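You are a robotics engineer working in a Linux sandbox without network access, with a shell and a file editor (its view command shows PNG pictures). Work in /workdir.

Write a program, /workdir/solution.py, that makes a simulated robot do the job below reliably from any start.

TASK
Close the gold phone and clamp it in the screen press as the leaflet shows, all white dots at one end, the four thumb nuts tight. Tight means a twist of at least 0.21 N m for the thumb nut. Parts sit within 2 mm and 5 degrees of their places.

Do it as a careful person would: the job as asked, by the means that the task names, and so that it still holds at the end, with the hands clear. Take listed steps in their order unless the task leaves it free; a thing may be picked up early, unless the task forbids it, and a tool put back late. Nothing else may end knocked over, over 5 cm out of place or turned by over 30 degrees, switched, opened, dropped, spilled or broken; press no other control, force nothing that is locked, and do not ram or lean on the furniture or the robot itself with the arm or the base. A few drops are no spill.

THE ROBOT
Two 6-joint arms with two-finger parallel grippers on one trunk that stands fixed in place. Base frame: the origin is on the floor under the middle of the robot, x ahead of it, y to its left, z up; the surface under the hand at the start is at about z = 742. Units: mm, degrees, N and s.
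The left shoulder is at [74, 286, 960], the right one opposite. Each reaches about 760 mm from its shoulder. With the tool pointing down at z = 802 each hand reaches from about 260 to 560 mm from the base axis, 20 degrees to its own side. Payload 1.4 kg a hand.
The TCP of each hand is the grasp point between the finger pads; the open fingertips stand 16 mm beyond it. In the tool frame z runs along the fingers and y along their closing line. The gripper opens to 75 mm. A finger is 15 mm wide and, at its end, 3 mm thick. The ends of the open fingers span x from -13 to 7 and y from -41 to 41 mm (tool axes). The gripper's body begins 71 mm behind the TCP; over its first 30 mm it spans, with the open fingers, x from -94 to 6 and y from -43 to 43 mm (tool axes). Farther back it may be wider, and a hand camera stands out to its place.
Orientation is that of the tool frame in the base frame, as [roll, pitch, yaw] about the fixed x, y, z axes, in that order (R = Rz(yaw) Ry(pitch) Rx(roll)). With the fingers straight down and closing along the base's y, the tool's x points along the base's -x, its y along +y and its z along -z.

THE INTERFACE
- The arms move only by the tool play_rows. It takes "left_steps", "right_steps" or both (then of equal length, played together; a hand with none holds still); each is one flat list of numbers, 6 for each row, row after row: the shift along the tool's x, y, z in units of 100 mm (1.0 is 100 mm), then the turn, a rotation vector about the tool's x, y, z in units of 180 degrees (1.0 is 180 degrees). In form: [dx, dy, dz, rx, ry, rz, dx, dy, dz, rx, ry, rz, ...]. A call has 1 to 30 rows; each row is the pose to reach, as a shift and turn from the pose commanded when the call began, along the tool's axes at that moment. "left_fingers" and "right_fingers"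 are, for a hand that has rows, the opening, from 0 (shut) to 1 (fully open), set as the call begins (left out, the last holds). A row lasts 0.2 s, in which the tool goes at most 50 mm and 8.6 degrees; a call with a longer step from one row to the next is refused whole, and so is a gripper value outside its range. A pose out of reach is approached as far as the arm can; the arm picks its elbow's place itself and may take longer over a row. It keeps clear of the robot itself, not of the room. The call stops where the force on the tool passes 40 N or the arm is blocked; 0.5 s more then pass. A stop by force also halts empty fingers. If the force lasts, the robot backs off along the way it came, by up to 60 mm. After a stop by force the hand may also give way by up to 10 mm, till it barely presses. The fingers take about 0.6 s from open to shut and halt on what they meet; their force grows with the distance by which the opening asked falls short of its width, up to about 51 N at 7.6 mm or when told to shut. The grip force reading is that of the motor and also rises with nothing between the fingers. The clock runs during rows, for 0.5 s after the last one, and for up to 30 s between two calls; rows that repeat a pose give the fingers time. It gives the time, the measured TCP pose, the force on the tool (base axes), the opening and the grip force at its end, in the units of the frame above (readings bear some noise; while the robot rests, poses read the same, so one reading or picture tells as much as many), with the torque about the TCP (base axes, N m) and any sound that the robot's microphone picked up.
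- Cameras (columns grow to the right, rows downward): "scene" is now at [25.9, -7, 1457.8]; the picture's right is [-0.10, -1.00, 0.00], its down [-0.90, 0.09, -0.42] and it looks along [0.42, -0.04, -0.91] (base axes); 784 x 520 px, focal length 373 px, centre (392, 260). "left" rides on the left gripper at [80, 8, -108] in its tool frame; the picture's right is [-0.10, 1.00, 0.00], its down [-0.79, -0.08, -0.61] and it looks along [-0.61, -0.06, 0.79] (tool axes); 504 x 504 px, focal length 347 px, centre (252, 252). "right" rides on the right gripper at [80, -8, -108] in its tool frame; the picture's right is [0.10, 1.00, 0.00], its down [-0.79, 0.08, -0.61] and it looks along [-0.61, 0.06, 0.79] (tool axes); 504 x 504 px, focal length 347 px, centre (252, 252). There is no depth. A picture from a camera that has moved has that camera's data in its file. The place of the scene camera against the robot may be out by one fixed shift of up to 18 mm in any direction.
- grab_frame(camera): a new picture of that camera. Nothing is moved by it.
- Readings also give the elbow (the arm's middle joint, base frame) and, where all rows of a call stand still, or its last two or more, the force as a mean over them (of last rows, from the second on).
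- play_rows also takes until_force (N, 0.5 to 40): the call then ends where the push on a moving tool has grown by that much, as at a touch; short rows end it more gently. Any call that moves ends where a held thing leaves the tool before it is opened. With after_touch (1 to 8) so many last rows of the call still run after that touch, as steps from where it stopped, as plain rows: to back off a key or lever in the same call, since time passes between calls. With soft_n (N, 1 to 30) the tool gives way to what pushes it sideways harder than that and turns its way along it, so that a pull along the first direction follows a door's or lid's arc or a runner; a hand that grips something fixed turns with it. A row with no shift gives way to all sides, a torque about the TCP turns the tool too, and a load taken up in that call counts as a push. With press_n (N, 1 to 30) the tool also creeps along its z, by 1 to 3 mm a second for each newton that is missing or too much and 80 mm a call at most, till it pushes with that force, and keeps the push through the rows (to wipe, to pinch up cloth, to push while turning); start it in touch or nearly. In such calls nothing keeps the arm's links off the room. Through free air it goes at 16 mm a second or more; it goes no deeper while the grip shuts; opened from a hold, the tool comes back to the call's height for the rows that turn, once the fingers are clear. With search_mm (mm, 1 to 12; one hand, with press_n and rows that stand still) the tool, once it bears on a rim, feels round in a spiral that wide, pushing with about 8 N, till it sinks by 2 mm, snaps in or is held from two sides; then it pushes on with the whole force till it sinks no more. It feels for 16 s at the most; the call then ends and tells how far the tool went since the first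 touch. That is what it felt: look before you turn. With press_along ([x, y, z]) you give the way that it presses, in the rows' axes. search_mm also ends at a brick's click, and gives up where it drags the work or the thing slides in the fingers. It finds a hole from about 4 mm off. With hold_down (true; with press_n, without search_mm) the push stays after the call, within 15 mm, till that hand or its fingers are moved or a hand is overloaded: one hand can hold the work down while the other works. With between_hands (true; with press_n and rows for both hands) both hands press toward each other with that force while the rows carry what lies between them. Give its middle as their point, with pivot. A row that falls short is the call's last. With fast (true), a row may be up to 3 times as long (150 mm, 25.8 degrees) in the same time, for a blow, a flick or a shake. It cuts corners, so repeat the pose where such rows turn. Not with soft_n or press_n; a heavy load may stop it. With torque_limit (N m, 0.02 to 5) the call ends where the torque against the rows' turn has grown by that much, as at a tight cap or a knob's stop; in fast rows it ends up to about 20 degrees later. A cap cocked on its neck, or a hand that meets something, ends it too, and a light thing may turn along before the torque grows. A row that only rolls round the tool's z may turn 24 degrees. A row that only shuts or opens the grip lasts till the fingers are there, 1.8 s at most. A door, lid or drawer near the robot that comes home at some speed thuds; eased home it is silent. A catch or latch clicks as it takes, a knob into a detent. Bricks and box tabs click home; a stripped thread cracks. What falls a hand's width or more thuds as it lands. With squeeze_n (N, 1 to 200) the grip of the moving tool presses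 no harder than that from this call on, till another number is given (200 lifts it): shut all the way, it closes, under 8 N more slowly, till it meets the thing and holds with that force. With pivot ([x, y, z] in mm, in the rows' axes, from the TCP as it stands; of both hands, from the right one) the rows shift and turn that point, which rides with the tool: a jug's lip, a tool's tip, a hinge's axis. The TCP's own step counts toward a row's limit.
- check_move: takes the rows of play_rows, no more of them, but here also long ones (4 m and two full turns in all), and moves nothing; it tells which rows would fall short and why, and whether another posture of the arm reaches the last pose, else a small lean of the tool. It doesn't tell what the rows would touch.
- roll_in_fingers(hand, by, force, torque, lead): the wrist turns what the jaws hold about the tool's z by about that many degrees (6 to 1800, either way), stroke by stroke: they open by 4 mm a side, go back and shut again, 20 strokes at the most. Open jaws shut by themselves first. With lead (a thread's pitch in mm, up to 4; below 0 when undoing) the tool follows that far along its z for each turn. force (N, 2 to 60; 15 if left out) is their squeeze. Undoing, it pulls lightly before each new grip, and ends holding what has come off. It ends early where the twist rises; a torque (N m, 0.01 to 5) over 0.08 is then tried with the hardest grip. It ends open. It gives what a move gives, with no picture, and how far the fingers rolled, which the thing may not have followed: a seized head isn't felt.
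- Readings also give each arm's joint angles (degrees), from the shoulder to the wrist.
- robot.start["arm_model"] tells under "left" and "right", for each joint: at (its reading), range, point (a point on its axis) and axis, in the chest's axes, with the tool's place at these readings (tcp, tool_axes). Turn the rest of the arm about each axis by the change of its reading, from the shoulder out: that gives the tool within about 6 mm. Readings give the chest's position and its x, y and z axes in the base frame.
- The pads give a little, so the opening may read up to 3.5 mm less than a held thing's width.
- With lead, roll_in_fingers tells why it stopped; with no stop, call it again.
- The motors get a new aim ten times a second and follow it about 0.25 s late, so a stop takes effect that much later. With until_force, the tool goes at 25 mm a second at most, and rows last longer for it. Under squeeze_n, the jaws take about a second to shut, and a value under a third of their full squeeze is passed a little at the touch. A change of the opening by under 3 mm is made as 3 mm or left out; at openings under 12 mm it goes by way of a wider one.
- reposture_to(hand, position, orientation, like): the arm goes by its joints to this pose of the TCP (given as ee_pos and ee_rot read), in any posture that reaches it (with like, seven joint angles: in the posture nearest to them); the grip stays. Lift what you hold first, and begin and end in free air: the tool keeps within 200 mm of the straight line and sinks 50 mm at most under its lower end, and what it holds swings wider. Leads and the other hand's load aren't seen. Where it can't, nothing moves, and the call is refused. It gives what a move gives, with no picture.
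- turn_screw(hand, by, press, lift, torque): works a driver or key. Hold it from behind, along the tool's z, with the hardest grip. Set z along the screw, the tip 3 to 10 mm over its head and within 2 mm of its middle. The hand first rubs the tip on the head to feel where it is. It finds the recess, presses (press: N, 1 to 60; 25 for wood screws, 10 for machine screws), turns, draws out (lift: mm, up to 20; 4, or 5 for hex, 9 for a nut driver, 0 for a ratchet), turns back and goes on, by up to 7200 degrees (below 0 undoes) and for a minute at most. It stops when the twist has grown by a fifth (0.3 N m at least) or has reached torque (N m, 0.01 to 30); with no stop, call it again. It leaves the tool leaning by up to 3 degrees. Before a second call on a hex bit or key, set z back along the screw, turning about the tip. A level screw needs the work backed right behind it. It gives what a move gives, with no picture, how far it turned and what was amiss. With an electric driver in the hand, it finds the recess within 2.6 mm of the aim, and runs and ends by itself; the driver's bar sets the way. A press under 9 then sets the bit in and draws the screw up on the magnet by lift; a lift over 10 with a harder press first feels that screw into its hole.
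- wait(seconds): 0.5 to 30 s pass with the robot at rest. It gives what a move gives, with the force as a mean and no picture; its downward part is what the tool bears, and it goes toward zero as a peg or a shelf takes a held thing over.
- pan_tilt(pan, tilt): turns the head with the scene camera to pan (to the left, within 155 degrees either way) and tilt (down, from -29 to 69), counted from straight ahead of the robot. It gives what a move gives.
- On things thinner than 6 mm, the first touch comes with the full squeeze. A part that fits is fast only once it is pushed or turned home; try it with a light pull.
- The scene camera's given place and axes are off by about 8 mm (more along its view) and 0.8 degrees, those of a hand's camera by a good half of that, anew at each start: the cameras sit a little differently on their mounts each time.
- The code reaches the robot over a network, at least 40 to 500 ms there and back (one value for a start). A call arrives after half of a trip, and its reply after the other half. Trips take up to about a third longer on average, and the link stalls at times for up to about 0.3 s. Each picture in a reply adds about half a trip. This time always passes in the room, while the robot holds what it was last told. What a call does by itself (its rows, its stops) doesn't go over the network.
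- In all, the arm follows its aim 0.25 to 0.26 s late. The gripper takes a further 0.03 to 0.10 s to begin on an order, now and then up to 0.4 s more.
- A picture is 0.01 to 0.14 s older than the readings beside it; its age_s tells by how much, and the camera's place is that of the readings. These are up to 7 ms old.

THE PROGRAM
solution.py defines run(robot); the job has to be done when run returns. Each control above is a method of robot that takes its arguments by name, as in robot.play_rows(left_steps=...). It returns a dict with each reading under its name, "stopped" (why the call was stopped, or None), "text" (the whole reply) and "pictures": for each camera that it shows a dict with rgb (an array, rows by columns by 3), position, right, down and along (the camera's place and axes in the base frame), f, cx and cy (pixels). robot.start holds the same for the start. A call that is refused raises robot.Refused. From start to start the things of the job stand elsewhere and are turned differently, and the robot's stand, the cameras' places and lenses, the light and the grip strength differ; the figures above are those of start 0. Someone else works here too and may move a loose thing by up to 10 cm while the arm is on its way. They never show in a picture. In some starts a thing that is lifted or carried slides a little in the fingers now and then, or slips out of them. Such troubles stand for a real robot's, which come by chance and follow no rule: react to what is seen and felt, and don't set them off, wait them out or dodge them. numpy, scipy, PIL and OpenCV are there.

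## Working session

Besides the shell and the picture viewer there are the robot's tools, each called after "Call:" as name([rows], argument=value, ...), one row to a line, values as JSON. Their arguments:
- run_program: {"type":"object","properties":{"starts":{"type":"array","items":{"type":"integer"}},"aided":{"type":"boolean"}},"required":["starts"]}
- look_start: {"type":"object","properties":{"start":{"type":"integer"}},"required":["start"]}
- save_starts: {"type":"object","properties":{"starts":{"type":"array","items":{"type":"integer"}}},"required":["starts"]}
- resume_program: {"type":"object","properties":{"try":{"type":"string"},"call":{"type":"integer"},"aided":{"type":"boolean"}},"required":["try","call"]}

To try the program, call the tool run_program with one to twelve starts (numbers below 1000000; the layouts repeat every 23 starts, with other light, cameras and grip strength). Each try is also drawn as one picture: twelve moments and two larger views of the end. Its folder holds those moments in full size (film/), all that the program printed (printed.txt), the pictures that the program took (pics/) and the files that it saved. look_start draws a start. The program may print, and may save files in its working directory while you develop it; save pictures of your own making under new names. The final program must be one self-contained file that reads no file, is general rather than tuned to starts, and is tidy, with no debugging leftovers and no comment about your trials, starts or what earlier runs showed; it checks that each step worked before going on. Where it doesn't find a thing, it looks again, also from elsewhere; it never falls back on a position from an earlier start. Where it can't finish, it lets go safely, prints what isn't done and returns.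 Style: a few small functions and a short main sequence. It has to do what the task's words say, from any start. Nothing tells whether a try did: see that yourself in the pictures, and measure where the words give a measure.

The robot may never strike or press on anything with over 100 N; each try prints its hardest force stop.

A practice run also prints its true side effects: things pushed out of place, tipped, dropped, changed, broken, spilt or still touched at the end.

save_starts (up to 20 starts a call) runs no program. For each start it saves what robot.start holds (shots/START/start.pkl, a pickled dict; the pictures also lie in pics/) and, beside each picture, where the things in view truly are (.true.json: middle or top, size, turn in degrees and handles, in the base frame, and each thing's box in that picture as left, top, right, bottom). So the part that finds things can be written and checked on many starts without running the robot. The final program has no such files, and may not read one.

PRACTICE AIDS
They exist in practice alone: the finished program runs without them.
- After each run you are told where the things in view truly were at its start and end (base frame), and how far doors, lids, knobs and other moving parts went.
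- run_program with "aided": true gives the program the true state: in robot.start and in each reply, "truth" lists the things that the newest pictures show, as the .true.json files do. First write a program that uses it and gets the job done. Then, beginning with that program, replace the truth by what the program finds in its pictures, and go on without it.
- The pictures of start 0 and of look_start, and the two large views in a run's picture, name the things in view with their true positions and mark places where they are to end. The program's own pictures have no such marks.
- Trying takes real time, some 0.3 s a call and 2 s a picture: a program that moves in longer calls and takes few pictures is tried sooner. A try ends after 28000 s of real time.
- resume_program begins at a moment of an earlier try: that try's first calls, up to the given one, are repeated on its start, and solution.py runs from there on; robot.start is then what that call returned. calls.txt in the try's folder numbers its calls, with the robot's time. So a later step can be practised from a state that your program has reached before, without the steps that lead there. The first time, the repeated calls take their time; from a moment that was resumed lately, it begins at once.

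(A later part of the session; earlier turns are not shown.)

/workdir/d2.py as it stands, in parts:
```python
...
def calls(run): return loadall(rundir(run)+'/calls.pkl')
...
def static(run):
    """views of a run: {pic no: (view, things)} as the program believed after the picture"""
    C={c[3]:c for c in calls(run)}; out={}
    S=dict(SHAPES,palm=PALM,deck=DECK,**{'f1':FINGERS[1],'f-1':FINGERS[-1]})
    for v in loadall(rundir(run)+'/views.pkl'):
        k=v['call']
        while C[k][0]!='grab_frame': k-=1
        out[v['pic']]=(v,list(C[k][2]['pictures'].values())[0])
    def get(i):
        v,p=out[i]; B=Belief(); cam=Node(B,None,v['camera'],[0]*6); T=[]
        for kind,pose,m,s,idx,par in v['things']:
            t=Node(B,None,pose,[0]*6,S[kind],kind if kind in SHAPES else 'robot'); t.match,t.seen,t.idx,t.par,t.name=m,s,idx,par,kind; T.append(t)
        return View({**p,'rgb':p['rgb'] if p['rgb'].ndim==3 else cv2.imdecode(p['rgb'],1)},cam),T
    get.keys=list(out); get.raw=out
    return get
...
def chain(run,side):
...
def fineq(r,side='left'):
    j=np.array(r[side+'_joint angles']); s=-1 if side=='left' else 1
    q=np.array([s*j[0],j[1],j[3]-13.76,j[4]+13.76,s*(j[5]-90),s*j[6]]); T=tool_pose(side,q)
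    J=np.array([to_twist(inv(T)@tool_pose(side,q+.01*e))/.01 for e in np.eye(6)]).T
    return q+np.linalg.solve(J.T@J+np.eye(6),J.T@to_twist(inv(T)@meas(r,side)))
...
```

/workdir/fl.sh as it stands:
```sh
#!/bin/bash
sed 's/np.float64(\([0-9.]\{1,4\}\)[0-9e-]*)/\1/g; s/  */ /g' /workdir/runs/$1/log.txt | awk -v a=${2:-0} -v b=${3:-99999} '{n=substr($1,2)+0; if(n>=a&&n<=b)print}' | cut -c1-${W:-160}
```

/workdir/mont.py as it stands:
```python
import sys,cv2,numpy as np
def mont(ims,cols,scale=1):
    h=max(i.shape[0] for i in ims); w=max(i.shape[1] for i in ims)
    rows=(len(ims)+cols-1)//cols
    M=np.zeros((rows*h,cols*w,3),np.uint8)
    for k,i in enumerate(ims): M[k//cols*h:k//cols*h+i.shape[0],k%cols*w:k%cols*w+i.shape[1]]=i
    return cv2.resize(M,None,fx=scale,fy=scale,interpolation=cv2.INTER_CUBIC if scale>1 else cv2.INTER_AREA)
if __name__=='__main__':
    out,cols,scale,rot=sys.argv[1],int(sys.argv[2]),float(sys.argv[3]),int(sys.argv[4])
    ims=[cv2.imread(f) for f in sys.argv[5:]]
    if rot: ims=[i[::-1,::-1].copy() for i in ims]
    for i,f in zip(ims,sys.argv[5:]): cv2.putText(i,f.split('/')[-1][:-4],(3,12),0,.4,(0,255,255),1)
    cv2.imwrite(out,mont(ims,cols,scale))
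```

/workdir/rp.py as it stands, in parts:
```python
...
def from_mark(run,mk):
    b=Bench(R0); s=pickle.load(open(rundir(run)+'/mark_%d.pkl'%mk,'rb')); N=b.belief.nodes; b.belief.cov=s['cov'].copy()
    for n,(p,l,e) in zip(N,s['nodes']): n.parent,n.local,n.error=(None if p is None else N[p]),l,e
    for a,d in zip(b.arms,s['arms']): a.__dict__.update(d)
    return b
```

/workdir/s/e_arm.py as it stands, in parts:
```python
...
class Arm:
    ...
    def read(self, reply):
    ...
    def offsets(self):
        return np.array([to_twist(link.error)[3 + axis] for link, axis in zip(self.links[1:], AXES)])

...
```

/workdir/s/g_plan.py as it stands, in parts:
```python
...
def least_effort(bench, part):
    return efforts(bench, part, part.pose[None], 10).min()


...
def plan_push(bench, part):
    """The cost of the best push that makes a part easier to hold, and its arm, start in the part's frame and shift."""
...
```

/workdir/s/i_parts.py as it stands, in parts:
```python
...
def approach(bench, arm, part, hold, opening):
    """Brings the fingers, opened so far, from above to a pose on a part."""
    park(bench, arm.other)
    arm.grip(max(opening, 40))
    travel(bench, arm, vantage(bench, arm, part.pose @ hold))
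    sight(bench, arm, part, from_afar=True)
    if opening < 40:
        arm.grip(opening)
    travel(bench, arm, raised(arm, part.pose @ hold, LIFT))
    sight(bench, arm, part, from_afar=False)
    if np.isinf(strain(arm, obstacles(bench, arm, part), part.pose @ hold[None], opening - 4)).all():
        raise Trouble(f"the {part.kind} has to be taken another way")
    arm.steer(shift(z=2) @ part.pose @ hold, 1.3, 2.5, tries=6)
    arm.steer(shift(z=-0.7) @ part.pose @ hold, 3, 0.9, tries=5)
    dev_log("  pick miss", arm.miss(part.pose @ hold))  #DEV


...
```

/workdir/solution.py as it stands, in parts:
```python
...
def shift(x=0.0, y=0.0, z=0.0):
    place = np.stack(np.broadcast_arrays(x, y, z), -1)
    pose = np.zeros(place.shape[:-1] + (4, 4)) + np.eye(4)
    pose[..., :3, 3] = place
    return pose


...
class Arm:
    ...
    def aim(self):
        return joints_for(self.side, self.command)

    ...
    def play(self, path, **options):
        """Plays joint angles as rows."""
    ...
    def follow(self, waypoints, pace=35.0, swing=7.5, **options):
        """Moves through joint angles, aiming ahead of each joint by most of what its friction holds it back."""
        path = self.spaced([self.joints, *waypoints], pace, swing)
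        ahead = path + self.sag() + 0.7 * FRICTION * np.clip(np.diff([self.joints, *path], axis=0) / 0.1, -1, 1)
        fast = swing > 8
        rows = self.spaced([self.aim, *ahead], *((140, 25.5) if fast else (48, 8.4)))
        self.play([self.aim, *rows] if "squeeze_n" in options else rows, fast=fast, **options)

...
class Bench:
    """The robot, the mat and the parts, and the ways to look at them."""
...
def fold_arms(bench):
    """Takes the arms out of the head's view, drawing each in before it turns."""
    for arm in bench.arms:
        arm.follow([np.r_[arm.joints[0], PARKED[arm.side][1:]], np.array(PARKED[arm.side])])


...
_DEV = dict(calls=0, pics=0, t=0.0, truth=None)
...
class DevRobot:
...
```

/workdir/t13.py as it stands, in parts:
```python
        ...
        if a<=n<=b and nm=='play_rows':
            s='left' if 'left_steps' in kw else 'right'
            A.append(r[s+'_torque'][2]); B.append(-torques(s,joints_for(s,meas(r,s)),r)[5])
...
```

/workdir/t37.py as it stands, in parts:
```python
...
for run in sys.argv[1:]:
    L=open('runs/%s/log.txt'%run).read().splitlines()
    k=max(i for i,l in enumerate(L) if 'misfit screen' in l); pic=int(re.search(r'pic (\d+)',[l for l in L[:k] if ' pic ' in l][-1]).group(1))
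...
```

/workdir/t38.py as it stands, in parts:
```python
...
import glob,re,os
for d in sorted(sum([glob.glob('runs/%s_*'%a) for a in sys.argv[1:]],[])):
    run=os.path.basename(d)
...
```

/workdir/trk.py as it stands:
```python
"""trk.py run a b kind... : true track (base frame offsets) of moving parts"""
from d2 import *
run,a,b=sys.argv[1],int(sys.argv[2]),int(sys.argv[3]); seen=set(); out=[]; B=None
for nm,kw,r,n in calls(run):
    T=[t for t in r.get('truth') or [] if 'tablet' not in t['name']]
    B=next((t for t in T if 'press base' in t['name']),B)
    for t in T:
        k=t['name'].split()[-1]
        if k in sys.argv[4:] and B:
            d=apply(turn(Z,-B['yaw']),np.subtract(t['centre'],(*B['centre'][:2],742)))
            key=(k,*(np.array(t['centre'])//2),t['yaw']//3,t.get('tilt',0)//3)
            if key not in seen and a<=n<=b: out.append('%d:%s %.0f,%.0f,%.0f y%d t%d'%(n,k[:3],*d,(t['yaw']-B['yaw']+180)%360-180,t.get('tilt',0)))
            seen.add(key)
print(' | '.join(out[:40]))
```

```bash
cd /workdir && cat jj.py; python3 jj.py 038_start59 right 193 214 2>&1 | tail -24 | cut -c1-150
```

```text
from d2 import *
run,side,a,b=sys.argv[1],sys.argv[2],int(sys.argv[3]),int(sys.argv[4])
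for c in chain(run,side):
    if a<=c['n']<=b:
        r=c['r']; print(c['n'],len(c['Q'])-1,'q',c['q'],'lag',c['Q'][-1]-c['q'],'F',r[side+'_wrist_force'],r[side+'_gripper_width'])
193 9 q [ 24.45  73.52  26.92  42.12 -16.59 -13.61] lag [-0.2   0.25  0.25 -0.69 -0.38 -0.36] F [4.0, 2.2, 1.1] 71.2
195 7 q [ 24.57  81.75  16.97  43.88 -16.11 -14.13] lag [ 0.01  0.61  0.61 -0.83  0.4  -0.66] F [5.1, 1.6, 0.3] 71.2
196 3 q [ 24.53  83.25  15.9   42.84 -16.03 -14.57] lag [ 0.05 -0.38  1.25 -0.87  0.11 -0.47] F [-1.5, -1.2, 1.7] 71.2
197 3 q [ 24.57  82.27  18.36  41.16 -16.13 -14.35] lag [ 0.02  0.14 -1.36  0.61  0.21  0.3 ] F [-4.2, -1.5, 0.6] 71.2
198 3 q [ 24.52  83.28  15.32  42.5  -15.94 -14.39] lag [ 0.06 -1.85  2.86 -2.04  0.32  0.19] F [3.4, 2.0, -1.5] 71.2
199 3 q [ 24.56  81.8   18.09  42.4  -16.08 -14.3 ] lag [ 0.02 -0.44 -1.09  0.91 -0.39  0.06] F [-0.6, 0.5, -1.1] 71.2
200 3 q [ 24.51  81.39  19.31  40.58 -16.18 -14.52] lag [ 0.07  1.14 -1.4   0.33 -0.08 -0.26] F [-6.4, -3.7, 0.7] 71.2
201 3 q [ 24.58  80.83  21.97  39.2  -16.1  -14.54] lag [ 0.    1.83 -2.84  1.59 -0.17 -0.13] F [-7.3, -3.7, 1.6] 71.2
202 3 q [ 24.69  80.23  21.95  40.63 -15.96 -14.54] lag [-0.11 -0.32 -0.16  0.33  0.35 -0.13] F [-5.5, -4.1, 1.6] 71.2
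203 3 q [ 24.49  80.08  22.27  39.83 -15.98 -14.49] lag [-0.05 -0.52 -0.49 -0.32  0.21 -0.18] F [-1.5, 0.0, -0.8] 71.2
204 3 q [ 24.51  79.52  23.19  38.98 -16.15 -14.45] lag [-0.08  0.26 -1.1   0.11 -0.46 -0.19] F [-0.9, -0.8, -0.7] 71.2
205 1 q [ 24.47  80.24  21.04  39.36 -16.54 -14.49] lag [-0.04 -0.47  1.05 -0.27 -0.06 -0.15] F [2.4, 1.7, -0.6] 0.0
207 5 q [ 24.52  76.8   27.13  36.49 -16.53 -14.48] lag [-0.03 -0.51 -0.99  0.95  0.   -0.  ] F [-3.3, -1.8, -0.6] 6.0
208 3 q [ 24.52  75.14  25.78  39.94 -16.55 -14.5 ] lag [ 0.04 -1.08 -0.57  0.59  0.05  0.05] F [2.2, 1.4, -1.2] 6.0
209 1 q [ 24.54  75.26  25.28  40.39 -16.42 -14.5 ] lag [ 0.03 -1.2  -0.08  0.14 -0.08  0.06] F [1.4, 0.1, 0.2] 71.8
210 7 q [ 24.21  53.77  45.06  56.53 -10.65 -13.54] lag [-0.15 -0.76 -2.56  1.5   0.55  0.27] F [-3.5, -0.7, -2.2] 71.8
212 7 q [ 24.43  82.4   14.85  43.5  -16.4  -13.72] lag [ 0.1  -3.52  2.73 -4.04 -0.49 -0.24] F [8.8, 4.0, -2.4] 71.8
214 7 q [ 24.37  71.74  28.5   34.43 -16.57 -13.74] lag [ 0.04  1.79 -1.5   2.61  0.14  0.  ] F [-1.5, -1.1, -1.0] 74.8
```

```bash
cd /workdir && cat > t42.py <<'E'
from d2 import *
import re,os
rows=[]
for d in sorted(sum([glob.glob('runs/%s_*'%a) for a in sys.argv[1:]],[])):
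    run=os.path.basename(d)
    try: L=open(d+'/log.txt').read().splitlines(); C={n:r for nm,kw,r,n in calls(run) if nm!='grab_frame'}
    except: continue
    side=None
    for i,l in enumerate(L):
        m=re.search(r'(plan|push) \w+ (left|right)',l)
        if m: side=m.group(2); what=m.group(1)
        if 'pick miss' in l:
            n=int(l[1:].split()[0])
            if n not in C: continue
            b=C[n][side+'_joint angles'][3]-13.76
            if b<38:
                g=re.sub(' +',' ',L[i+1]).split(']')[1][:28]
                rows.append((b,run,n,what,side[0],re.sub(' +',' ',l).split('miss')[1][:19],g))
for r in sorted(rows):
    if r[1]!='038_start59' or r[2]<250: print('%.0f'%r[0],*r[1:])
E
python3 t42.py 028 029 030 031 032 038 | cut -c1-100 | head -60
```

```text
17 031_start27 74 plan r  [-0.74 0.13 1.08 0  grip phone 57.50 57.40
19 038_start60 211 plan r  [-0.24 0.37 1.38 1  grip screen 57.70 57.20
20 032_start51 153 push l  [-1.06 0.91 -2.73   route 22.00 0.00 21.08 [28.
21 028_start17 71 plan l  [-2.4 1.48 -0.02 0  grip phone 57.50 57.40
21 038_start64 250 plan r  [ 0.05 0.27 1.27 0  grip screen 57.70 57.30
21 031_start29 75 plan l  [-1.2 -0.11 -1.48   grip phone 57.50 57.20
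21 032_start49 79 plan r  [-0.03 0.55 0.65 -  grip phone 57.50 57.00
22 029_start5 153 push l  [-1.1 0.96 -2.86 0  route 22.00 0.00 21.71 [29.
22 028_start15 253 plan r  [-0.47 -1.2 0.11 0  grip screen 57.70 57.00
22 028_start17 246 plan r  [-0.89 -0.13 0.25   grip screen 57.70 57.20
23 032_start49 232 push l  [ 0.94 0.84 1.1 0.  route 15.00 0.00 18.85 [25.
23 038_start59 204 plan r  [-0.46 -0.05 0.26   grip screen 57.70 0.00
23 029_start18 231 plan r  [ 0.45 1.32 3.25 -  grip screen 57.70 57.20
23 031_start36 73 plan r  [ 0.21 -0.12 0.45   grip phone 57.50 57.20
24 028_start13 106 plan r  [-0.27 0.5 0.27 0.  grip phone 57.50 57.20
24 038_start61 239 plan r  [ 0.53 0.07 0.89 0  grip screen 57.70 57.10
24 029_start6 63 plan l  [ 0.84 -0.54 -0.2   grip phone 57.50 57.20
24 031_start37 127 plan l  [-0.06 2.3 0.37 -0  grip board 35.80 35.30
24 038_start66 802 plan l  [ 0.85 -0.2 -0.19   grip nut 28.00 26.70
25 032_start51 172 push l  [-0.77 1.26 -2.61   route 22.00 0.00 21.30 [28.
25 032_start51 192 push l  [-1.81 0.57 -3.16   route 22.00 0.00 21.34 [28.
25 029_start5 229 plan l  [-2.13 -0.38 -1.65  grip board 29.70 29.10
25 032_start51 71 plan r  [-0.37 -1.15 1.03   grip phone 57.50 57.40
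25 029_start6 84 plan l  [-2.67 0.18 0.02 0  grip phone 57.50 57.40
25 031_start28 74 plan r  [ 0.82 1.29 0.82 0  grip phone 57.50 57.00
25 032_start52 126 push l  [-1.2 0.69 -1.91 -  route 15.00 0.00 15.60 [19.
25 028_start10 276 plan r  [ 0.47 0.1 -0.03 -  grip screen 57.70 57.30
25 028_start10 87 plan r  [-0.59 0.29 -0.86   grip phone 57.50 57.30
25 029_start5 172 push l  [-1.74 1.23 -3.1 0  route 15.00 0.00 21.91 [31.
25 031_start28 126 plan r  [ 0.58 -0.93 1.12   grip screen 57.70 57.40
26 038_start66 195 plan r  [-1.6 -0.74 0.4 -0  grip battery 33.60 0.00
26 028_start12 71 plan r  [-0.6 -0.54 -0.87   grip phone 57.50 57.10
26 031_start29 144 push l  [-1.51 0.28 -4.8 0  route 15.00 0.00 18.93 [25.
26 029_start6 294 plan l  [ 0.93 0.09 -0.02   grip screen 57.70 57.20
26 031_start29 394 plan l  [-2.95 1.87 -2.37   grip screen 57.70 57.20
26 029_start12 83 plan r  [-0.91 0.69 -0.14   grip phone 57.50 57.10
26 028_start20 71 plan r  [-1.21 -0.42 -2. -  grip phone 57.50 57.20
26 032_start47 68 plan l  [-0.54 0.45 0.29 0  grip phone 57.50 57.60
27 038_start60 114 plan l  [-0.14 0.47 -0.08   grip board 35.80 35.20
27 028_start14 236 plan r  [-0.99 -0.84 0.01   grip screen 57.70 57.40
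27 031_start36 252 plan r  [-0.48 -0.26 0.29   grip screen 57.70 57.20
27 038_start63 70 plan l  [-0.11 -1.26 0.56   grip phone 57.50 57.40
27 028_start14 152 plan l  [ 0.18 0.1 -0.25 -  grip board 35.80 35.00
27 029_start5 63 plan r  [ 0.51 0.86 -0.2 -  grip phone 57.50 57.00
27 029_start3 230 push l  [1.27 0.83 1.49 0.  route 15.00 0.00 24.44 [24.
27 032_start51 129 plan r  [ 0.42 0.61 1.13 -  grip screen 57.70 57.40
28 038_start56 240 plan r  [-0.35 -0.83 -0.06  grip screen 57.70 57.10
28 031_start43 66 plan r  [ 0.35 0.62 1.16 -  grip phone 57.50 57.10
28 031_start24 75 plan l  [-0.49 0.15 -0.02   grip phone 57.50 57.40
28 029_start5 123 plan r  [ 0.01 0.04 1. -0.  grip screen 57.70 57.40
28 038_start66 207 plan r  [-0.98 0.2 0.09 -0  grip battery 33.60 33.20
28 028_start13 264 plan r  [ 0.67 0.13 0.15 0  grip screen 57.70 57.20
29 038_start65 71 plan l  [-0.3 1.19 0.48 -0  grip phone 57.50 57.20
29 032_start52 154 push l  [-1.3 0.9 -2.57 -0  route 22.00 0.00 15.75 [30.
29 029_start3 623 plan l  [-0.63 -0.35 0.76   grip nut 28.00 25.50
29 029_start6 267 plan r  [-0.95 -0.11 0.06   grip screen 57.70 57.20
29 032_start54 584 plan r  [-0.43 -0.86 0.95   grip nut 28.00 26.90
29 032_start51 211 push l  [-1.19 0.77 -2.43   route 22.00 0.00 21.33 [30.
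29 032_start50 186 plan r  [-0.99 -0.18 0.13   grip battery 33.60 33.10
29 038_start59 69 plan r  [-0.66 -1.06 -0.77  grip phone 57.50 57.30
```

```bash
cd /workdir && grep -n "def chain" -A22 d2.py; cat > t43.py <<'E'
from d2 import *
import os
for d in sorted(sum([glob.glob('runs/%s_*'%a) for a in sys.argv[1:]],[])):
    run=os.path.basename(d)
    try:
        if 'STOPPED' not in open(d+'/log.txt').read(): continue
        A=list(calls(run))
    except: continue
    for k,(nm,kw,r,n) in enumerate(A[:-1]):
        if r.get('stopped'):
            side='left' if 'left_steps' in kw else 'right'
            nxt=next((x for x in A[k+1:] if x[0]!='grab_frame'),None)
            ch=[c for c in chain(run,side) if n<c['n']<n+45 and c['q'][2]>40]
            lag=np.median([c['Q'][-1]-c['q'] for c in ch],0) if ch else 0
            print(run,n,r['stopped'].split(': ')[1][:14],nxt[0][:4],np.subtract(nxt[2][side+'_ee_pos'],r[side+'_ee_pos']).round() if nxt[0]=='wait' else '',np.round(lag,1),len(ch))
E
python3 t43.py 031 032 038 2>&1 | sed 's/  */ /g' | head -50
```

```text
46:def chain(run,side):
47-    C=calls(run); cmd=meas(C[0][2],side); out=[]; q=joints_for(side,cmd)
48-    for name,kw,r,n in C[1:]:
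49-        if name=='play_rows' and side+'_steps' in kw:
50-            rows=np.reshape(kw[side+'_steps'],(-1,6))*np.repeat((100,180),3)
51-            P=np.array([cmd]+[cmd@from_twist(x) for x in rows]); cmd=P[-1]
52-            if 'now the measured' in r['text']: cmd=meas(r,side)
53-            out.append(dict(n=n,Q=joints_for(side,P),q0=q,q=joints_for(side,meas(r,side)),r=r,kw=kw)); q=out[-1]['q']
54-        elif 'now the measured' in r.get('text',''): cmd=meas(r,side)
55-    return out
56-def torques(side,q,r):
57-    L=list(itertools.accumulate(link_steps(side,q),np.matmul)); p=L[-1][:3,3]
58-    F,M=np.array(r[side+'_wrist_force']),np.array(r[side+'_torque'])
59-    return np.array([L[k+1][:3,AXES[k]]@(M+np.cross(p-L[k+1][:3,3],F)/1000) for k in range(6)])
60-def fineq(r,side='left'):
61-    j=np.array(r[side+'_joint angles']); s=-1 if side=='left' else 1
62-    q=np.array([s*j[0],j[1],j[3]-13.76,j[4]+13.76,s*(j[5]-90),s*j[6]]); T=tool_pose(side,q)
63-    J=np.array([to_twist(inv(T)@tool_pose(side,q+.01*e))/.01 for e in np.eye(6)]).T
64-    return q+np.linalg.solve(J.T@J+np.eye(6),J.T@to_twist(inv(T)@meas(r,side)))
65-def plot(series,out='/workdir/pics/m.png',w=1500,h=170):
66-    ims=[]
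67-    for name,Y in series:
68-        Y=np.array(Y,float); im=np.full((h,w,3),255,np.uint8); lo,hi=Y.min(),Y.max(); sc=(h-14)/(hi-lo+1e-9)
031_start34 241 the held thing wait [-0. -0. -0.] [ 0.1 1.6 0.1 -0.9 0. -0.1] 31
031_start34 412 the held thing wait [ 0. -0. 0.] [ 0. 0.6 0.1 -0.2 0.2 0. ] 33
032_start47 115 the held thing wait [0. 0. 0.] [ 0. 0.1 -0.6 -0.4 0. 0. ] 15
032_start48 654 the arm was bl wait [ 5. -2. 1.] [ 0. -1. -1.5 2.8 0.1 -0. ] 19
032_start48 661 the arm was bl wait [ 6. -3. 2.] [ 0. -0.9 -1.5 2.1 0.1 -0. ] 21
032_start48 668 the force on t wait [ 6. -4. 3.] [-0. -0.9 -1.1 2.2 0.1 -0. ] 24
032_start48 675 the arm was bl wait [ 5. -3. 2.] [ 0. -1. -1.1 1.7 0.1 0. ] 23
032_start48 682 the force on t wait [ 5. -4. 3.] [ 0. -1. -1.1 1.8 0.1 0. ] 24
032_start48 689 the force on t wait [-0. 0. -0.] [ 0. -0.8 -1.2 1.6 0.1 0. ] 24
032_start48 696 the force on t wait [ 0. 0. -0.] [ 0. -0.8 -1.2 1.7 0.1 0. ] 22
032_start48 703 the force on t wait [ 4. -3. 2.] [ 0. -0.8 -1.3 1.9 0.1 0. ] 19
032_start48 710 the force on t wait [-0. -0. 0.] [ 0. -0.8 -1.5 1.8 0. -0. ] 14
032_start48 717 the arm was bl wait [ 3. -2. 1.] [-0. -0.8 -2.7 2.3 -0. -0. ] 12
032_start48 724 the force on t wait [-0. -0. -0.] [-0.1 -0.7 -3.2 3.8 -0.2 -0. ] 13
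032_start48 731 the force on t wait [ 6. -4. 2.] [-0.8 -0.4 -4.9 5.7 -2. -0.4] 8
032_start48 765 the arm was bl play [ 0.3 1.4 -4. 4.3 -1.7 0.2] 1
032_start51 504 the held thing wait [-0. -1. -1.] [ 0.1 0.7 -0.2 -0.5 0.1 0.1] 26
032_start52 197 the held thing wait [-0. 0. -0.] [ 0. 0.3 0.2 -0.5 0. -0. ] 29
038_start59 212 the arm was bl wait [ 7. 3. 18.] [ 0.2 2.9 -2.1 1.8 0.3 0.4] 6
038_start59 499 the arm was bl wait [-1. -0. -2.] [ 0.1 -0.2 -1.5 0.3 0.3 0.3] 2
038_start60 464 the held thing wait [-0. 1. 0.] [-0. -0.7 -0. -0.1 0. -0. ] 29
038_start60 473 the held thing wait [-0. 0. -0.] [-0. -0.6 -0. -0.2 0. -0. ] 22
038_start60 488 the held thing wait [ 4. -3. 0.] [-0. -0.7 -0.3 0.4 0. -0. ] 9
038_start60 496 the held thing wait [4. 2. 0.] [-0.1 -0.7 -0.3 0.3 0. -0. ] 3
038_start64 172 the held thing wait [ 0. 1. -0.] [ 0.1 0.7 -0.2 -0.2 -0. 0.1] 28
038_start64 273 the held thing wait [ 0. 0. -0.] [ 0. 0.8 0. -1.8 0.1 0.1] 35
038_start65 123 the held thing wait [ 0. -0. 0.] [ 0.1 0.8 0.1 -0.9 0.1 -0.1] 29
038_start71 460 the held thing wait [-1. -0. -1.] [ 0.1 0.7 -0.1 0.2 0.2 0. ] 33
```

```bash
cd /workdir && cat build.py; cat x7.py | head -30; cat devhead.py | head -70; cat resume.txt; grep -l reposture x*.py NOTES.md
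```

```text
"""build.py [final | extra files...]"""
import sys,glob
src=''.join(open(f).read() for f in sorted(glob.glob('/workdir/s/[a-z]_*.py')))
if sys.argv[1:]==['final']:
    src=''.join(l for l in src.splitlines(True) if '#DEV' not in l)
else:
    src='import os\nos.environ["OPENBLAS_NUM_THREADS"]="1"\n'+src+'\ncv2.setNumThreads(1)\n'
    src+=open('/workdir/devhead.py').read()+''.join('\n'+open(f).read() for f in sys.argv[1:])
open('/workdir/solution.py','w').write(src); compile(src,'solution.py','exec')
def yaws(bench):
    T = bench.robot.last.get('truth') or []
    return ' '.join('%d,%d:y%d/%d' % (*t['centre'][:2], t['yaw'], t['centre'][2]) for t in T if t['name'] in ('thumb nut', 'screen press base') and t['centre'][2] > 760)
def probe(bench, arm, nut, step, count, limit):
    s = ''
    for _ in range(count):
        pose = from_axes(turn(Z, -step)[:3, :3] @ arm.command[:3, :3], arm.command[:3, 3])
        arm.play([joints_for(arm.side, pose)])
        s += ' %.2f/%.1f/%s' % (arm.twist, heading(arm.measured), dev_truth(arm.robot, nut).split()[2])
        if arm.twist * np.sign(step) > limit: break
    dev_log('probe', step, s, '|', yaws(bench))

def dev_resume(bench, steps):
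    dev_load(bench, _pk.load(open('/workdir/runs/024_start0/mark_57.pkl', 'rb')))
def bare(bench):
    for arm in bench.arms:
        arm.rest(); arm.command = arm.measured
    nut = [n for n in bench.parts[7:11] if n.parent is bench.base][0]
    nut.hang(bench.base, shift(-72, -45, 40.6), (0.1, 0.1, 0.3, 0.1, 0.1, 0.1))
    arm = bench.arms[0]
    arm.grip(42)
    withdraw(arm)
    arm, holds = plan_strokes(bench, nut)
    reach_nut(bench, arm, nut, holds[len(holds) // 2])
    arm.grip(0)
    probe(bench, arm, nut, -1.0, 14, 0.45)
    probe(bench, arm, nut, -4.0, 5, 0.45)
    probe(bench, arm, nut, 4.0, 5, 0.25)
    probe(bench, arm, nut, 1.0, 40, 0.22)
    probe(bench, arm, nut, -0.7, 14, 0.45)


import pickle as _pk, time as _tm, os as _os
np.set_printoptions(precision=2, suppress=True, linewidth=200)
_DEV = dict(calls=0, pics=0, t=0.0, truth=None)
def _fmt(a):
    if isinstance(a, (float, np.floating)): return '%.2f' % a
    return str(a)
def dev_log(*a):
    with open('log.txt', 'a') as f: f.write('[%d %.0fs] ' % (_DEV['calls'], _DEV['t']) + ' '.join(_fmt(x) for x in a) + '\n')
def dev_view(bench, view):
    dev_log('  pic', _DEV['pics'], ' '.join('%s:%.2f/%.0f' % (t.kind[:5], t.match, t.seen) for t in bench.scenery() if t.seen > 5 and (t.kind != 'robot' or t.parent is view.camera.parent)))
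    with open('views.pkl', 'ab') as f:
        _pk.dump(dict(call=_DEV['calls'], pic=_DEV['pics'], camera=view.camera.pose, things=[(t.kind if t.kind != 'robot' else {id(PALM): 'palm', id(DECK): 'deck', id(FINGERS[1]): 'f1', id(FINGERS[-1]): 'f-1'}[id(t.shape)], t.pose, t.match, t.seen, bench.belief.nodes.index(t), t.parent and bench.belief.nodes.index(t.parent)) for t in bench.scenery()]), f)
def dev_state(bench):
    N = bench.belief.nodes
    return dict(cov=bench.belief.cov.astype(np.float64), nodes=[(n.parent and N.index(n.parent), n.local, n.error) for n in N], arms=[{k: v for k, v in a.__dict__.items() if isinstance(v, (np.ndarray, float, int))} for a in bench.arms], dev=dict(_DEV), wound=[n.wound for n in N])
def dev_load(bench, s):
    N = bench.belief.nodes
    bench.belief.cov = s['cov'].copy()
    for n, (p, l, e) in zip(N, s['nodes']): n.parent, n.local, n.error = (None if p is None else N[p]), l, e
    for n, w in zip(N, s.get('wound', [])): n.wound = w
    for a, d in zip(bench.arms, s['arms']): a.__dict__.update(d)
    _DEV.update(s['dev'])
def dev_mark(bench, name):
    dev_log('MARK', name)
    _pk.dump(dev_state(bench), open('mark_%d.pkl' % _DEV['calls'], 'wb'))
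class DevRobot:
    def __init__(s, robot):
        s._r, s.start, s.Refused = robot, robot.start, robot.Refused
        if robot.start.get('time_s'):
            s.start = {**_pk.load(open('/workdir/shots/0/start.pkl', 'rb')), 'time_s': 1}
        with open('calls.pkl', 'ab') as f: _pk.dump(('start', {}, dict(robot.start), 0), f)
    def __getattr__(s, name):
        def call(**kw):
            if _os.path.exists('/workdir/STOP') or _os.path.exists('STOP') or _DEV['t'] > float(open('/workdir/limit.txt').read()): raise RuntimeError('dev cut-off')
            r = getattr(s._r, name)(**kw)
            _DEV['calls'] += 1; _DEV['t'] = r.get('time_s', _DEV['t']); _DEV['pics'] += name == 'grab_frame'
            s.last = r
            d = dict(r); d['pictures'] = {k: {**p, 'rgb': cv2.imencode('.png', p['rgb'], [cv2.IMWRITE_PNG_COMPRESSION, 1])[1]} for k, p in r.get('pictures', {}).items()}
            with open('calls.pkl', 'ab') as f: _pk.dump((name, kw, d, _DEV['calls']), f)
            if r.get('stopped'): dev_log('STOPPED', r['stopped'])
            for line in r.get('text', '').split('\n'):
                if 'heard' in line or 'out of reach' in line: dev_log('TEXT', line[:300])
            return r
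        return call

def dev_resume(bench, steps):
    if not bench.robot.start.get('time_s'): return False
    path, skip, count = eval(open('/workdir/resume.txt').read())[int(__import__('re').search(r'start(\d+)', _os.getcwd()).group(1))]; path = '/workdir/runs/%s/mark_%s.pkl' % tuple(path.split(':'))
    dev_load(bench, _pk.load(open(path, 'rb')))
    del steps[:len(steps) - _DEV['left'] + int(skip)]
    _DEV['cut'] = max(0, len(steps) - count); del steps[count:]
    for part in bench.parts:
        if any(part.parent is arm.tool for arm in bench.arms): recover(bench, part)
    return True

def dev_truth(robot, nut):
    A = robot.last.get('truth') or []
    T = [t for t in A if t['name'] == 'thumb nut']
    if not T: return ''
    t = min(T, key=lambda t: norm(nut.pose[:2, 3] - t['centre'][:2]))
    return 'true yaw %d z %d %s' % (t['yaw'], t['centre'][2], t['foot_top_z']) + ''.join(' plate %s %d %s' % (p['centre'][:2], p['yaw'], p['foot_top_z']) for p in A if p['name'] == 'press plate')


def dev_fault(bench, arm, part):
    start = int(_os.getcwd().split('start')[-1]); key = 'fault%d' % bench.parts.index(part)
    plan = eval(open('/workdir/faults.txt').read()).get(start, '')
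    if part.kind not in plan or _DEV.get(key): return
    _DEV[key] = 1; rng = np.random.default_rng([start, bench.parts.index(part)])
{49:('032_start49:166',1,1)}
```

```bash
cd /workdir && cat > x8.py <<'E'
def lagtest(arm):
    q = arm.aim.copy(); L = []
    for s in (1, -1):
        arm.play(np.linspace(q, q + 4 * s, 4)); arm.play(np.linspace(q + 4 * s, q, 8)); L.append(arm.aim - arm.joints)
    return np.mean(L, 0)
def run(robot):
    robot = DevRobot(robot); bench = Bench(robot); fold_arms(bench); arm = bench.arms[0]
    for q in ((-10, 10, 80, 80, 5, 20), (-15, 55, 30, 50, -10, -30)):
        arm.follow([np.array(q, float)]); print('lag before', lagtest(arm))
        print('CHECK', robot.check_move(left_steps=[0] * 6)['text'][:300])
        goal = shift(z=15) @ arm.measured; t = _DEV['t']
        try:
            r = robot.reposture_to(hand='left', position=goal[:3, 3].tolist(), orientation=Rotation.from_matrix(goal[:3, :3]).as_euler('xyz', degrees=True).tolist(), like=robot.wait(seconds=0.5)['left_joint angles'])
        except robot.Refused as e:
            print('REFUSED', e); continue
        print('TEXT', r['text'][:260].replace('\n', ' | '), _DEV['t'] - t, r['stopped'])
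        arm.read(r); arm.command = goal; print('lag', arm.aim - arm.joints, 'after', lagtest(arm), 'other', lagtest(arm.other))
E
cp solution.py /tmp/sol038.py; python3 build.py x8.py
```

```text
(no output)
```

Call:
run_program(starts=[0], aided=true)

```text
start 0: the program ran to its end; ended at 68 s after 34 calls; force stops 0; side effects: none; picture: runs/039_start0/film.png
truly, at the start (base frame, mm): screen press base middle [466.0, 72.0, 770.0], turned -66.0 degrees; pressing pad middle [201.0, 60.0, 744.0], turned -45.0 degrees; open gold phone middle [592.0, -31.0, 745.0], turned 53.0 degrees; small logic board middle [487.0, -309.0, 744.0], turned -64.0 degrees; narrow silver battery middle [465.0, -212.0, 744.0], turned 163.0 degrees; small phone screen middle [647.0, -95.0, 751.0], turned 45.0 degrees; pressing pad middle [373.0, -59.0, 744.0], turned 108.0 degrees; press plate middle [332.0, 198.0, 756.0], turned 45.0 degrees; thumb nut middle [493.0, -138.0, 749.0], turned 6.0 degrees; thumb nut middle [538.0, -168.0, 749.0], turned 140.0 degrees; thumb nut middle [532.0, -271.0, 749.0], turned -129.0 degrees; thumb nut middle [307.0, 21.0, 749.0], turned 98.0 degrees; tablet main board middle [152.0, 258.0, 751.0], turned -45.0 degrees; tablet battery middle [255.0, 304.0, 745.0], turned -45.0 degrees; tablet battery middle [198.0, 361.0, 745.0], turned -45.0 degrees; press leaflet middle [591.0, 265.0, 873.0], turned -48.0 degrees
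truly, at the end (base frame, mm): screen press base middle [466.0, 72.0, 770.0], turned -66.0 degrees; pressing pad middle [201.0, 60.0, 744.0], turned -45.0 degrees; open gold phone middle [592.0, -31.0, 745.0], turned 53.0 degrees; small logic board middle [487.0, -309.0, 744.0], turned -64.0 degrees; narrow silver battery middle [465.0, -212.0, 744.0], turned 163.0 degrees; small phone screen middle [647.0, -95.0, 751.0], turned 45.0 degrees; pressing pad middle [373.0, -59.0, 744.0], turned 108.0 degrees; press plate middle [332.0, 198.0, 756.0], turned 45.0 degrees; thumb nut middle [493.0, -138.0, 749.0], turned 6.0 degrees; thumb nut middle [538.0, -168.0, 749.0], turned 140.0 degrees; thumb nut middle [532.0, -271.0, 749.0], turned -129.0 degrees; thumb nut middle [307.0, 21.0, 749.0], turned 98.0 degrees; press leaflet middle [618.0, 282.0, 873.0], turned -43.0 degrees
lag before [-0.11 -0.23  0.   -0.12 -0.04 -0.14]
CHECK every row is in reach
TEXT time_s: 20.1 | left_ee_pos: [381.5, 241.8, 990.9] | left_ee_rot: [-179.7, 12.7, 149.2] | left_wrist_force: [-1.1, 0.6, -1.7] | left_torque: [-0.01, -0.08, -0.04] | left_gripper_width: 75.0 | left_finger_force: 0.1 | left_joint angles: [10.5, 10.1, 0.0, 90.2, 67.9, 85.4, -19 2.8000000000000007 None
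lag [ 0.1   0.18 -0.85  0.71  0.11  0.1 ] after [ 0.02 -0.15 -0.   -0.02 -0.01  0.06] other [ 0.   -0.12 -0.08 -0.   -0.12 -0.14]
lag before [-0.02 -0.21  0.4  -0.25 -0.05  0.06]
CHECK every row is in reach
TEXT time_s: 50.8 | left_ee_pos: [675.8, 140.0, 954.3] | left_ee_rot: [-159.0, 43.5, -151.2] | left_wrist_force: [-5.8, 1.5, -2.1] | left_torque: [-0.02, -0.08, 0.01] | left_gripper_width: 75.0 | left_finger_force: 0.1 | left_joint angles: [15.4, 55.7, 0.0, 39.2, 38.8, 101.1, 31 2.799999999999997 None
lag [ 0.1   0.49 -1.34  0.9   0.2   0.09] after [ 0.01 -0.45  0.04 -0.4   0.06  0.05] other [ 0.16 -0.08 -0.04 -0.04  0.1  -0.03]
```

```bash
cd /workdir && cat rp.py | head -50; python3 - <<'E' 2>&1 | tail
from rp import *
b=from_mark('038_start59',205)
b=b[0] if isinstance(b,tuple) else b
print([a.offsets.round(1) for a in b.arms])
print(least_effort(b,b.screen)); c,p=plan_push(b,b.screen); print(c,p and (p[0].side,p[1][:3,3],p[2]))
E
```

```text
"""replay helper: bench as logged at a picture"""
from d2 import *
class R0:
    start=pickle.load(open('/workdir/shots/0/start.pkl','rb'))
_G={}
def replay(run,pic):
    if run not in _G: _G.clear(); _G[run]=static(run),{c[3]:c[2].get('truth') for c in calls(run)}
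    g,TR=_G[run]; v,p=g.raw[pic]; b=Bench(R0); N=b.belief.nodes
    for kind,pose,m,s,idx,par in sorted(v['things'],key=lambda t:t[0]!='phone' and t[0]!='base' and t[0]!='palm'):
        if par is None: continue
        P=b.room if kind=='palm' else N[par]; N[idx].hang(P,inv(P.pose)@pose,EXACT); N[idx].match,N[idx].seen=m,s
    rgb=p['rgb'] if p['rgb'].ndim==3 else cv2.imdecode(p['rgb'],1)
    cam=b.head if rgb.shape[1]>600 else min(b.arms,key=lambda a:norm(a.tool.pose[:3,3]-v['camera'][:3,3])).camera
    cam.hang(cam.parent,inv(cam.parent.pose)@v['camera'],EXACT)
    return b,View({**p,'rgb':rgb},cam),TR[v['call']]
def from_mark(run,mk):
    b=Bench(R0); s=pickle.load(open(rundir(run)+'/mark_%d.pkl'%mk,'rb')); N=b.belief.nodes; b.belief.cov=s['cov'].copy()
    for n,(p,l,e) in zip(N,s['nodes']): n.parent,n.local,n.error=(None if p is None else N[p]),l,e
    for a,d in zip(b.arms,s['arms']): a.__dict__.update(d)
    return b
[array([0.6, 0.4, 0.2, 0.4, 3.2, 2. ]), array([-0. , -0.1,  0.5, -8.2,  1.6,  0.2])]
2.374277023647208
push screen left -1.99 3.74 2.18 [  6.85 -47.64  -2.05] [-56.98  26.87  -0.  ] 34.43 47.00 [-25.  71.  46.  18.  15. 105.] -0.67
-1.9879415109044207 ('left', array([  0.5 , -36.88,  10.32]), array([-56.98,  26.87,  -0.  ]))
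```

```bash
cd /workdir && W=165 ./fl.sh 038_start65 120 160 | grep -v "route\|find \|vantage" | head -60; python3 trk.py 038_start65 115 410 board phone
```

```text
[122 199s] pic 32 robot:0.86/30 robot:0.91/32 base:0.73/267 plate:1.00/9 pad:0.21/16 pad:0.38/42 phone:0.85/267 nut:0.96/64 board:0.76/142
[123 201s] STOPPED stopped in row 6 (left hand): the held thing left the tool; the commanded pose is now the measured one
[123 201s] TROUBLE the left arm: stopped in row 6 (left hand): the held thing left the tool; the commanded pose is now the measured one
[123 201s] MARK trouble
[130 212s] pic 33 mat:0.71/22 base:0.95/147 plate:1.00/109 pad:0.96/21 pad:1.00/25 scree:0.89/39 phone:0.90/150 batte:0.97/78 nut:1.00/33 nut:1.00/32 nut:1.00/40 nut
[130 212s] found board [486.08 190.28 766.11] 145.57 0.57 0.80 1.36 29
[130 212s] pic 33 mat:0.71/22 base:0.95/147 plate:1.00/109 pad:0.96/21 pad:1.00/25 scree:0.89/39 phone:0.90/150 batte:0.97/78 nut:1.00/33 nut:1.00/32 nut:1.00/40 nut
[130 212s] plan board left direct off 2 az -0 lean 8 0.31 0.85 1.16 [-17. 49. 65. 55. 5. 19.] [-17. 49. 66. 54. 5. 21.]
[133 222s] pic 34 mat:0.88/12 robot:0.82/38 robot:0.76/41 base:0.98/171 pad:1.00/10 scree:0.76/84 phone:0.99/251 batte:0.99/141 nut:0.98/77 nut:0.97/68 board:0.93/16
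[135 226s] pic 35 mat:0.94/5 robot:0.79/42 robot:0.74/44 base:0.97/133 scree:0.80/55 phone:0.98/232 batte:0.99/64 nut:0.97/76 nut:0.99/60 board:0.84/159
[136 228s] steer [-0.2 -0.29 -1.71 -0.33 0.04 0.19]
[136 228s] steer [-0.2 -0.29 -4.41 -0.33 0.04 0.19]
[137 229s] steer [-0.2 -0.11 -4.2 -0.41 0.11 0.07]
[138 230s] steer [-0.3 -0.21 -4.01 -0.41 0.11 0.07]
[139 232s] steer [-0.31 0.27 -3.5 -0.42 0.11 0.07]
[140 233s] steer [-0.4 0.18 -3.28 -0.35 0.19 0.07]
[141 234s] pick miss [-0.5 0.18 -2.58 -0.35 0.19 0.07]
[142 238s] grip board 35.80 0.00
[142 238s] TROUBLE the board was not gripped
[142 238s] MARK trouble
[145 242s] plan board left direct off 2 az -0 lean 8 1.07 0.85 1.93 [-16. 50. 64. 57. 7. 20.] [-17. 49. 66. 54. 5. 21.]
[148 246s] pic 36 mat:0.95/12 robot:0.83/38 robot:0.78/41 base:0.95/172 scree:0.75/84 phone:0.99/251 batte:0.99/141 nut:0.98/77 nut:0.97/71 board:0.96/167
[150 249s] pic 37 mat:0.93/6 robot:0.67/40 robot:0.74/43 base:0.97/136 scree:0.82/55 phone:0.98/231 batte:0.99/66 nut:0.99/76 nut:0.99/56 board:0.94/157
[151 252s] steer [ 1.01 1.22 -1.98 -0.01 -0.3 0.35]
[152 253s] steer [ 0.42 0.94 -1.96 0.05 -0.22 0.25]
[152 253s] steer [ 0.42 0.94 -4.66 0.05 -0.22 0.25]
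[153 254s] steer [ 0.11 0.93 -4.35 -0.11 -0.09 0.12]
[154 255s] steer [-0.08 0.74 -4.25 -0.11 -0.09 0.12]
[155 256s] steer [-0.19 0.72 -3.85 -0.19 -0.04 0.2 ]
[156 258s] steer [-0.19 0.72 -3.67 -0.25 -0.11 0.21]
[157 259s] pick miss [-0.39 0.43 -2.88 -0.25 -0.11 0.11]
[158 262s] grip board 35.80 0.00
[158 262s] TROUBLE the board was not gripped
[158 262s] MARK trouble
120:boa -2,147,32 y-8 t1 | 121:boa -37,2,58 y-1 t1 | 123:boa -39,-1,25 y1 t3 | 142:boa -39,-2,24 y0 t0 | 204:boa -39,-3,24 y0 t0 | 384:pho -1,1,24 y0 t0
```

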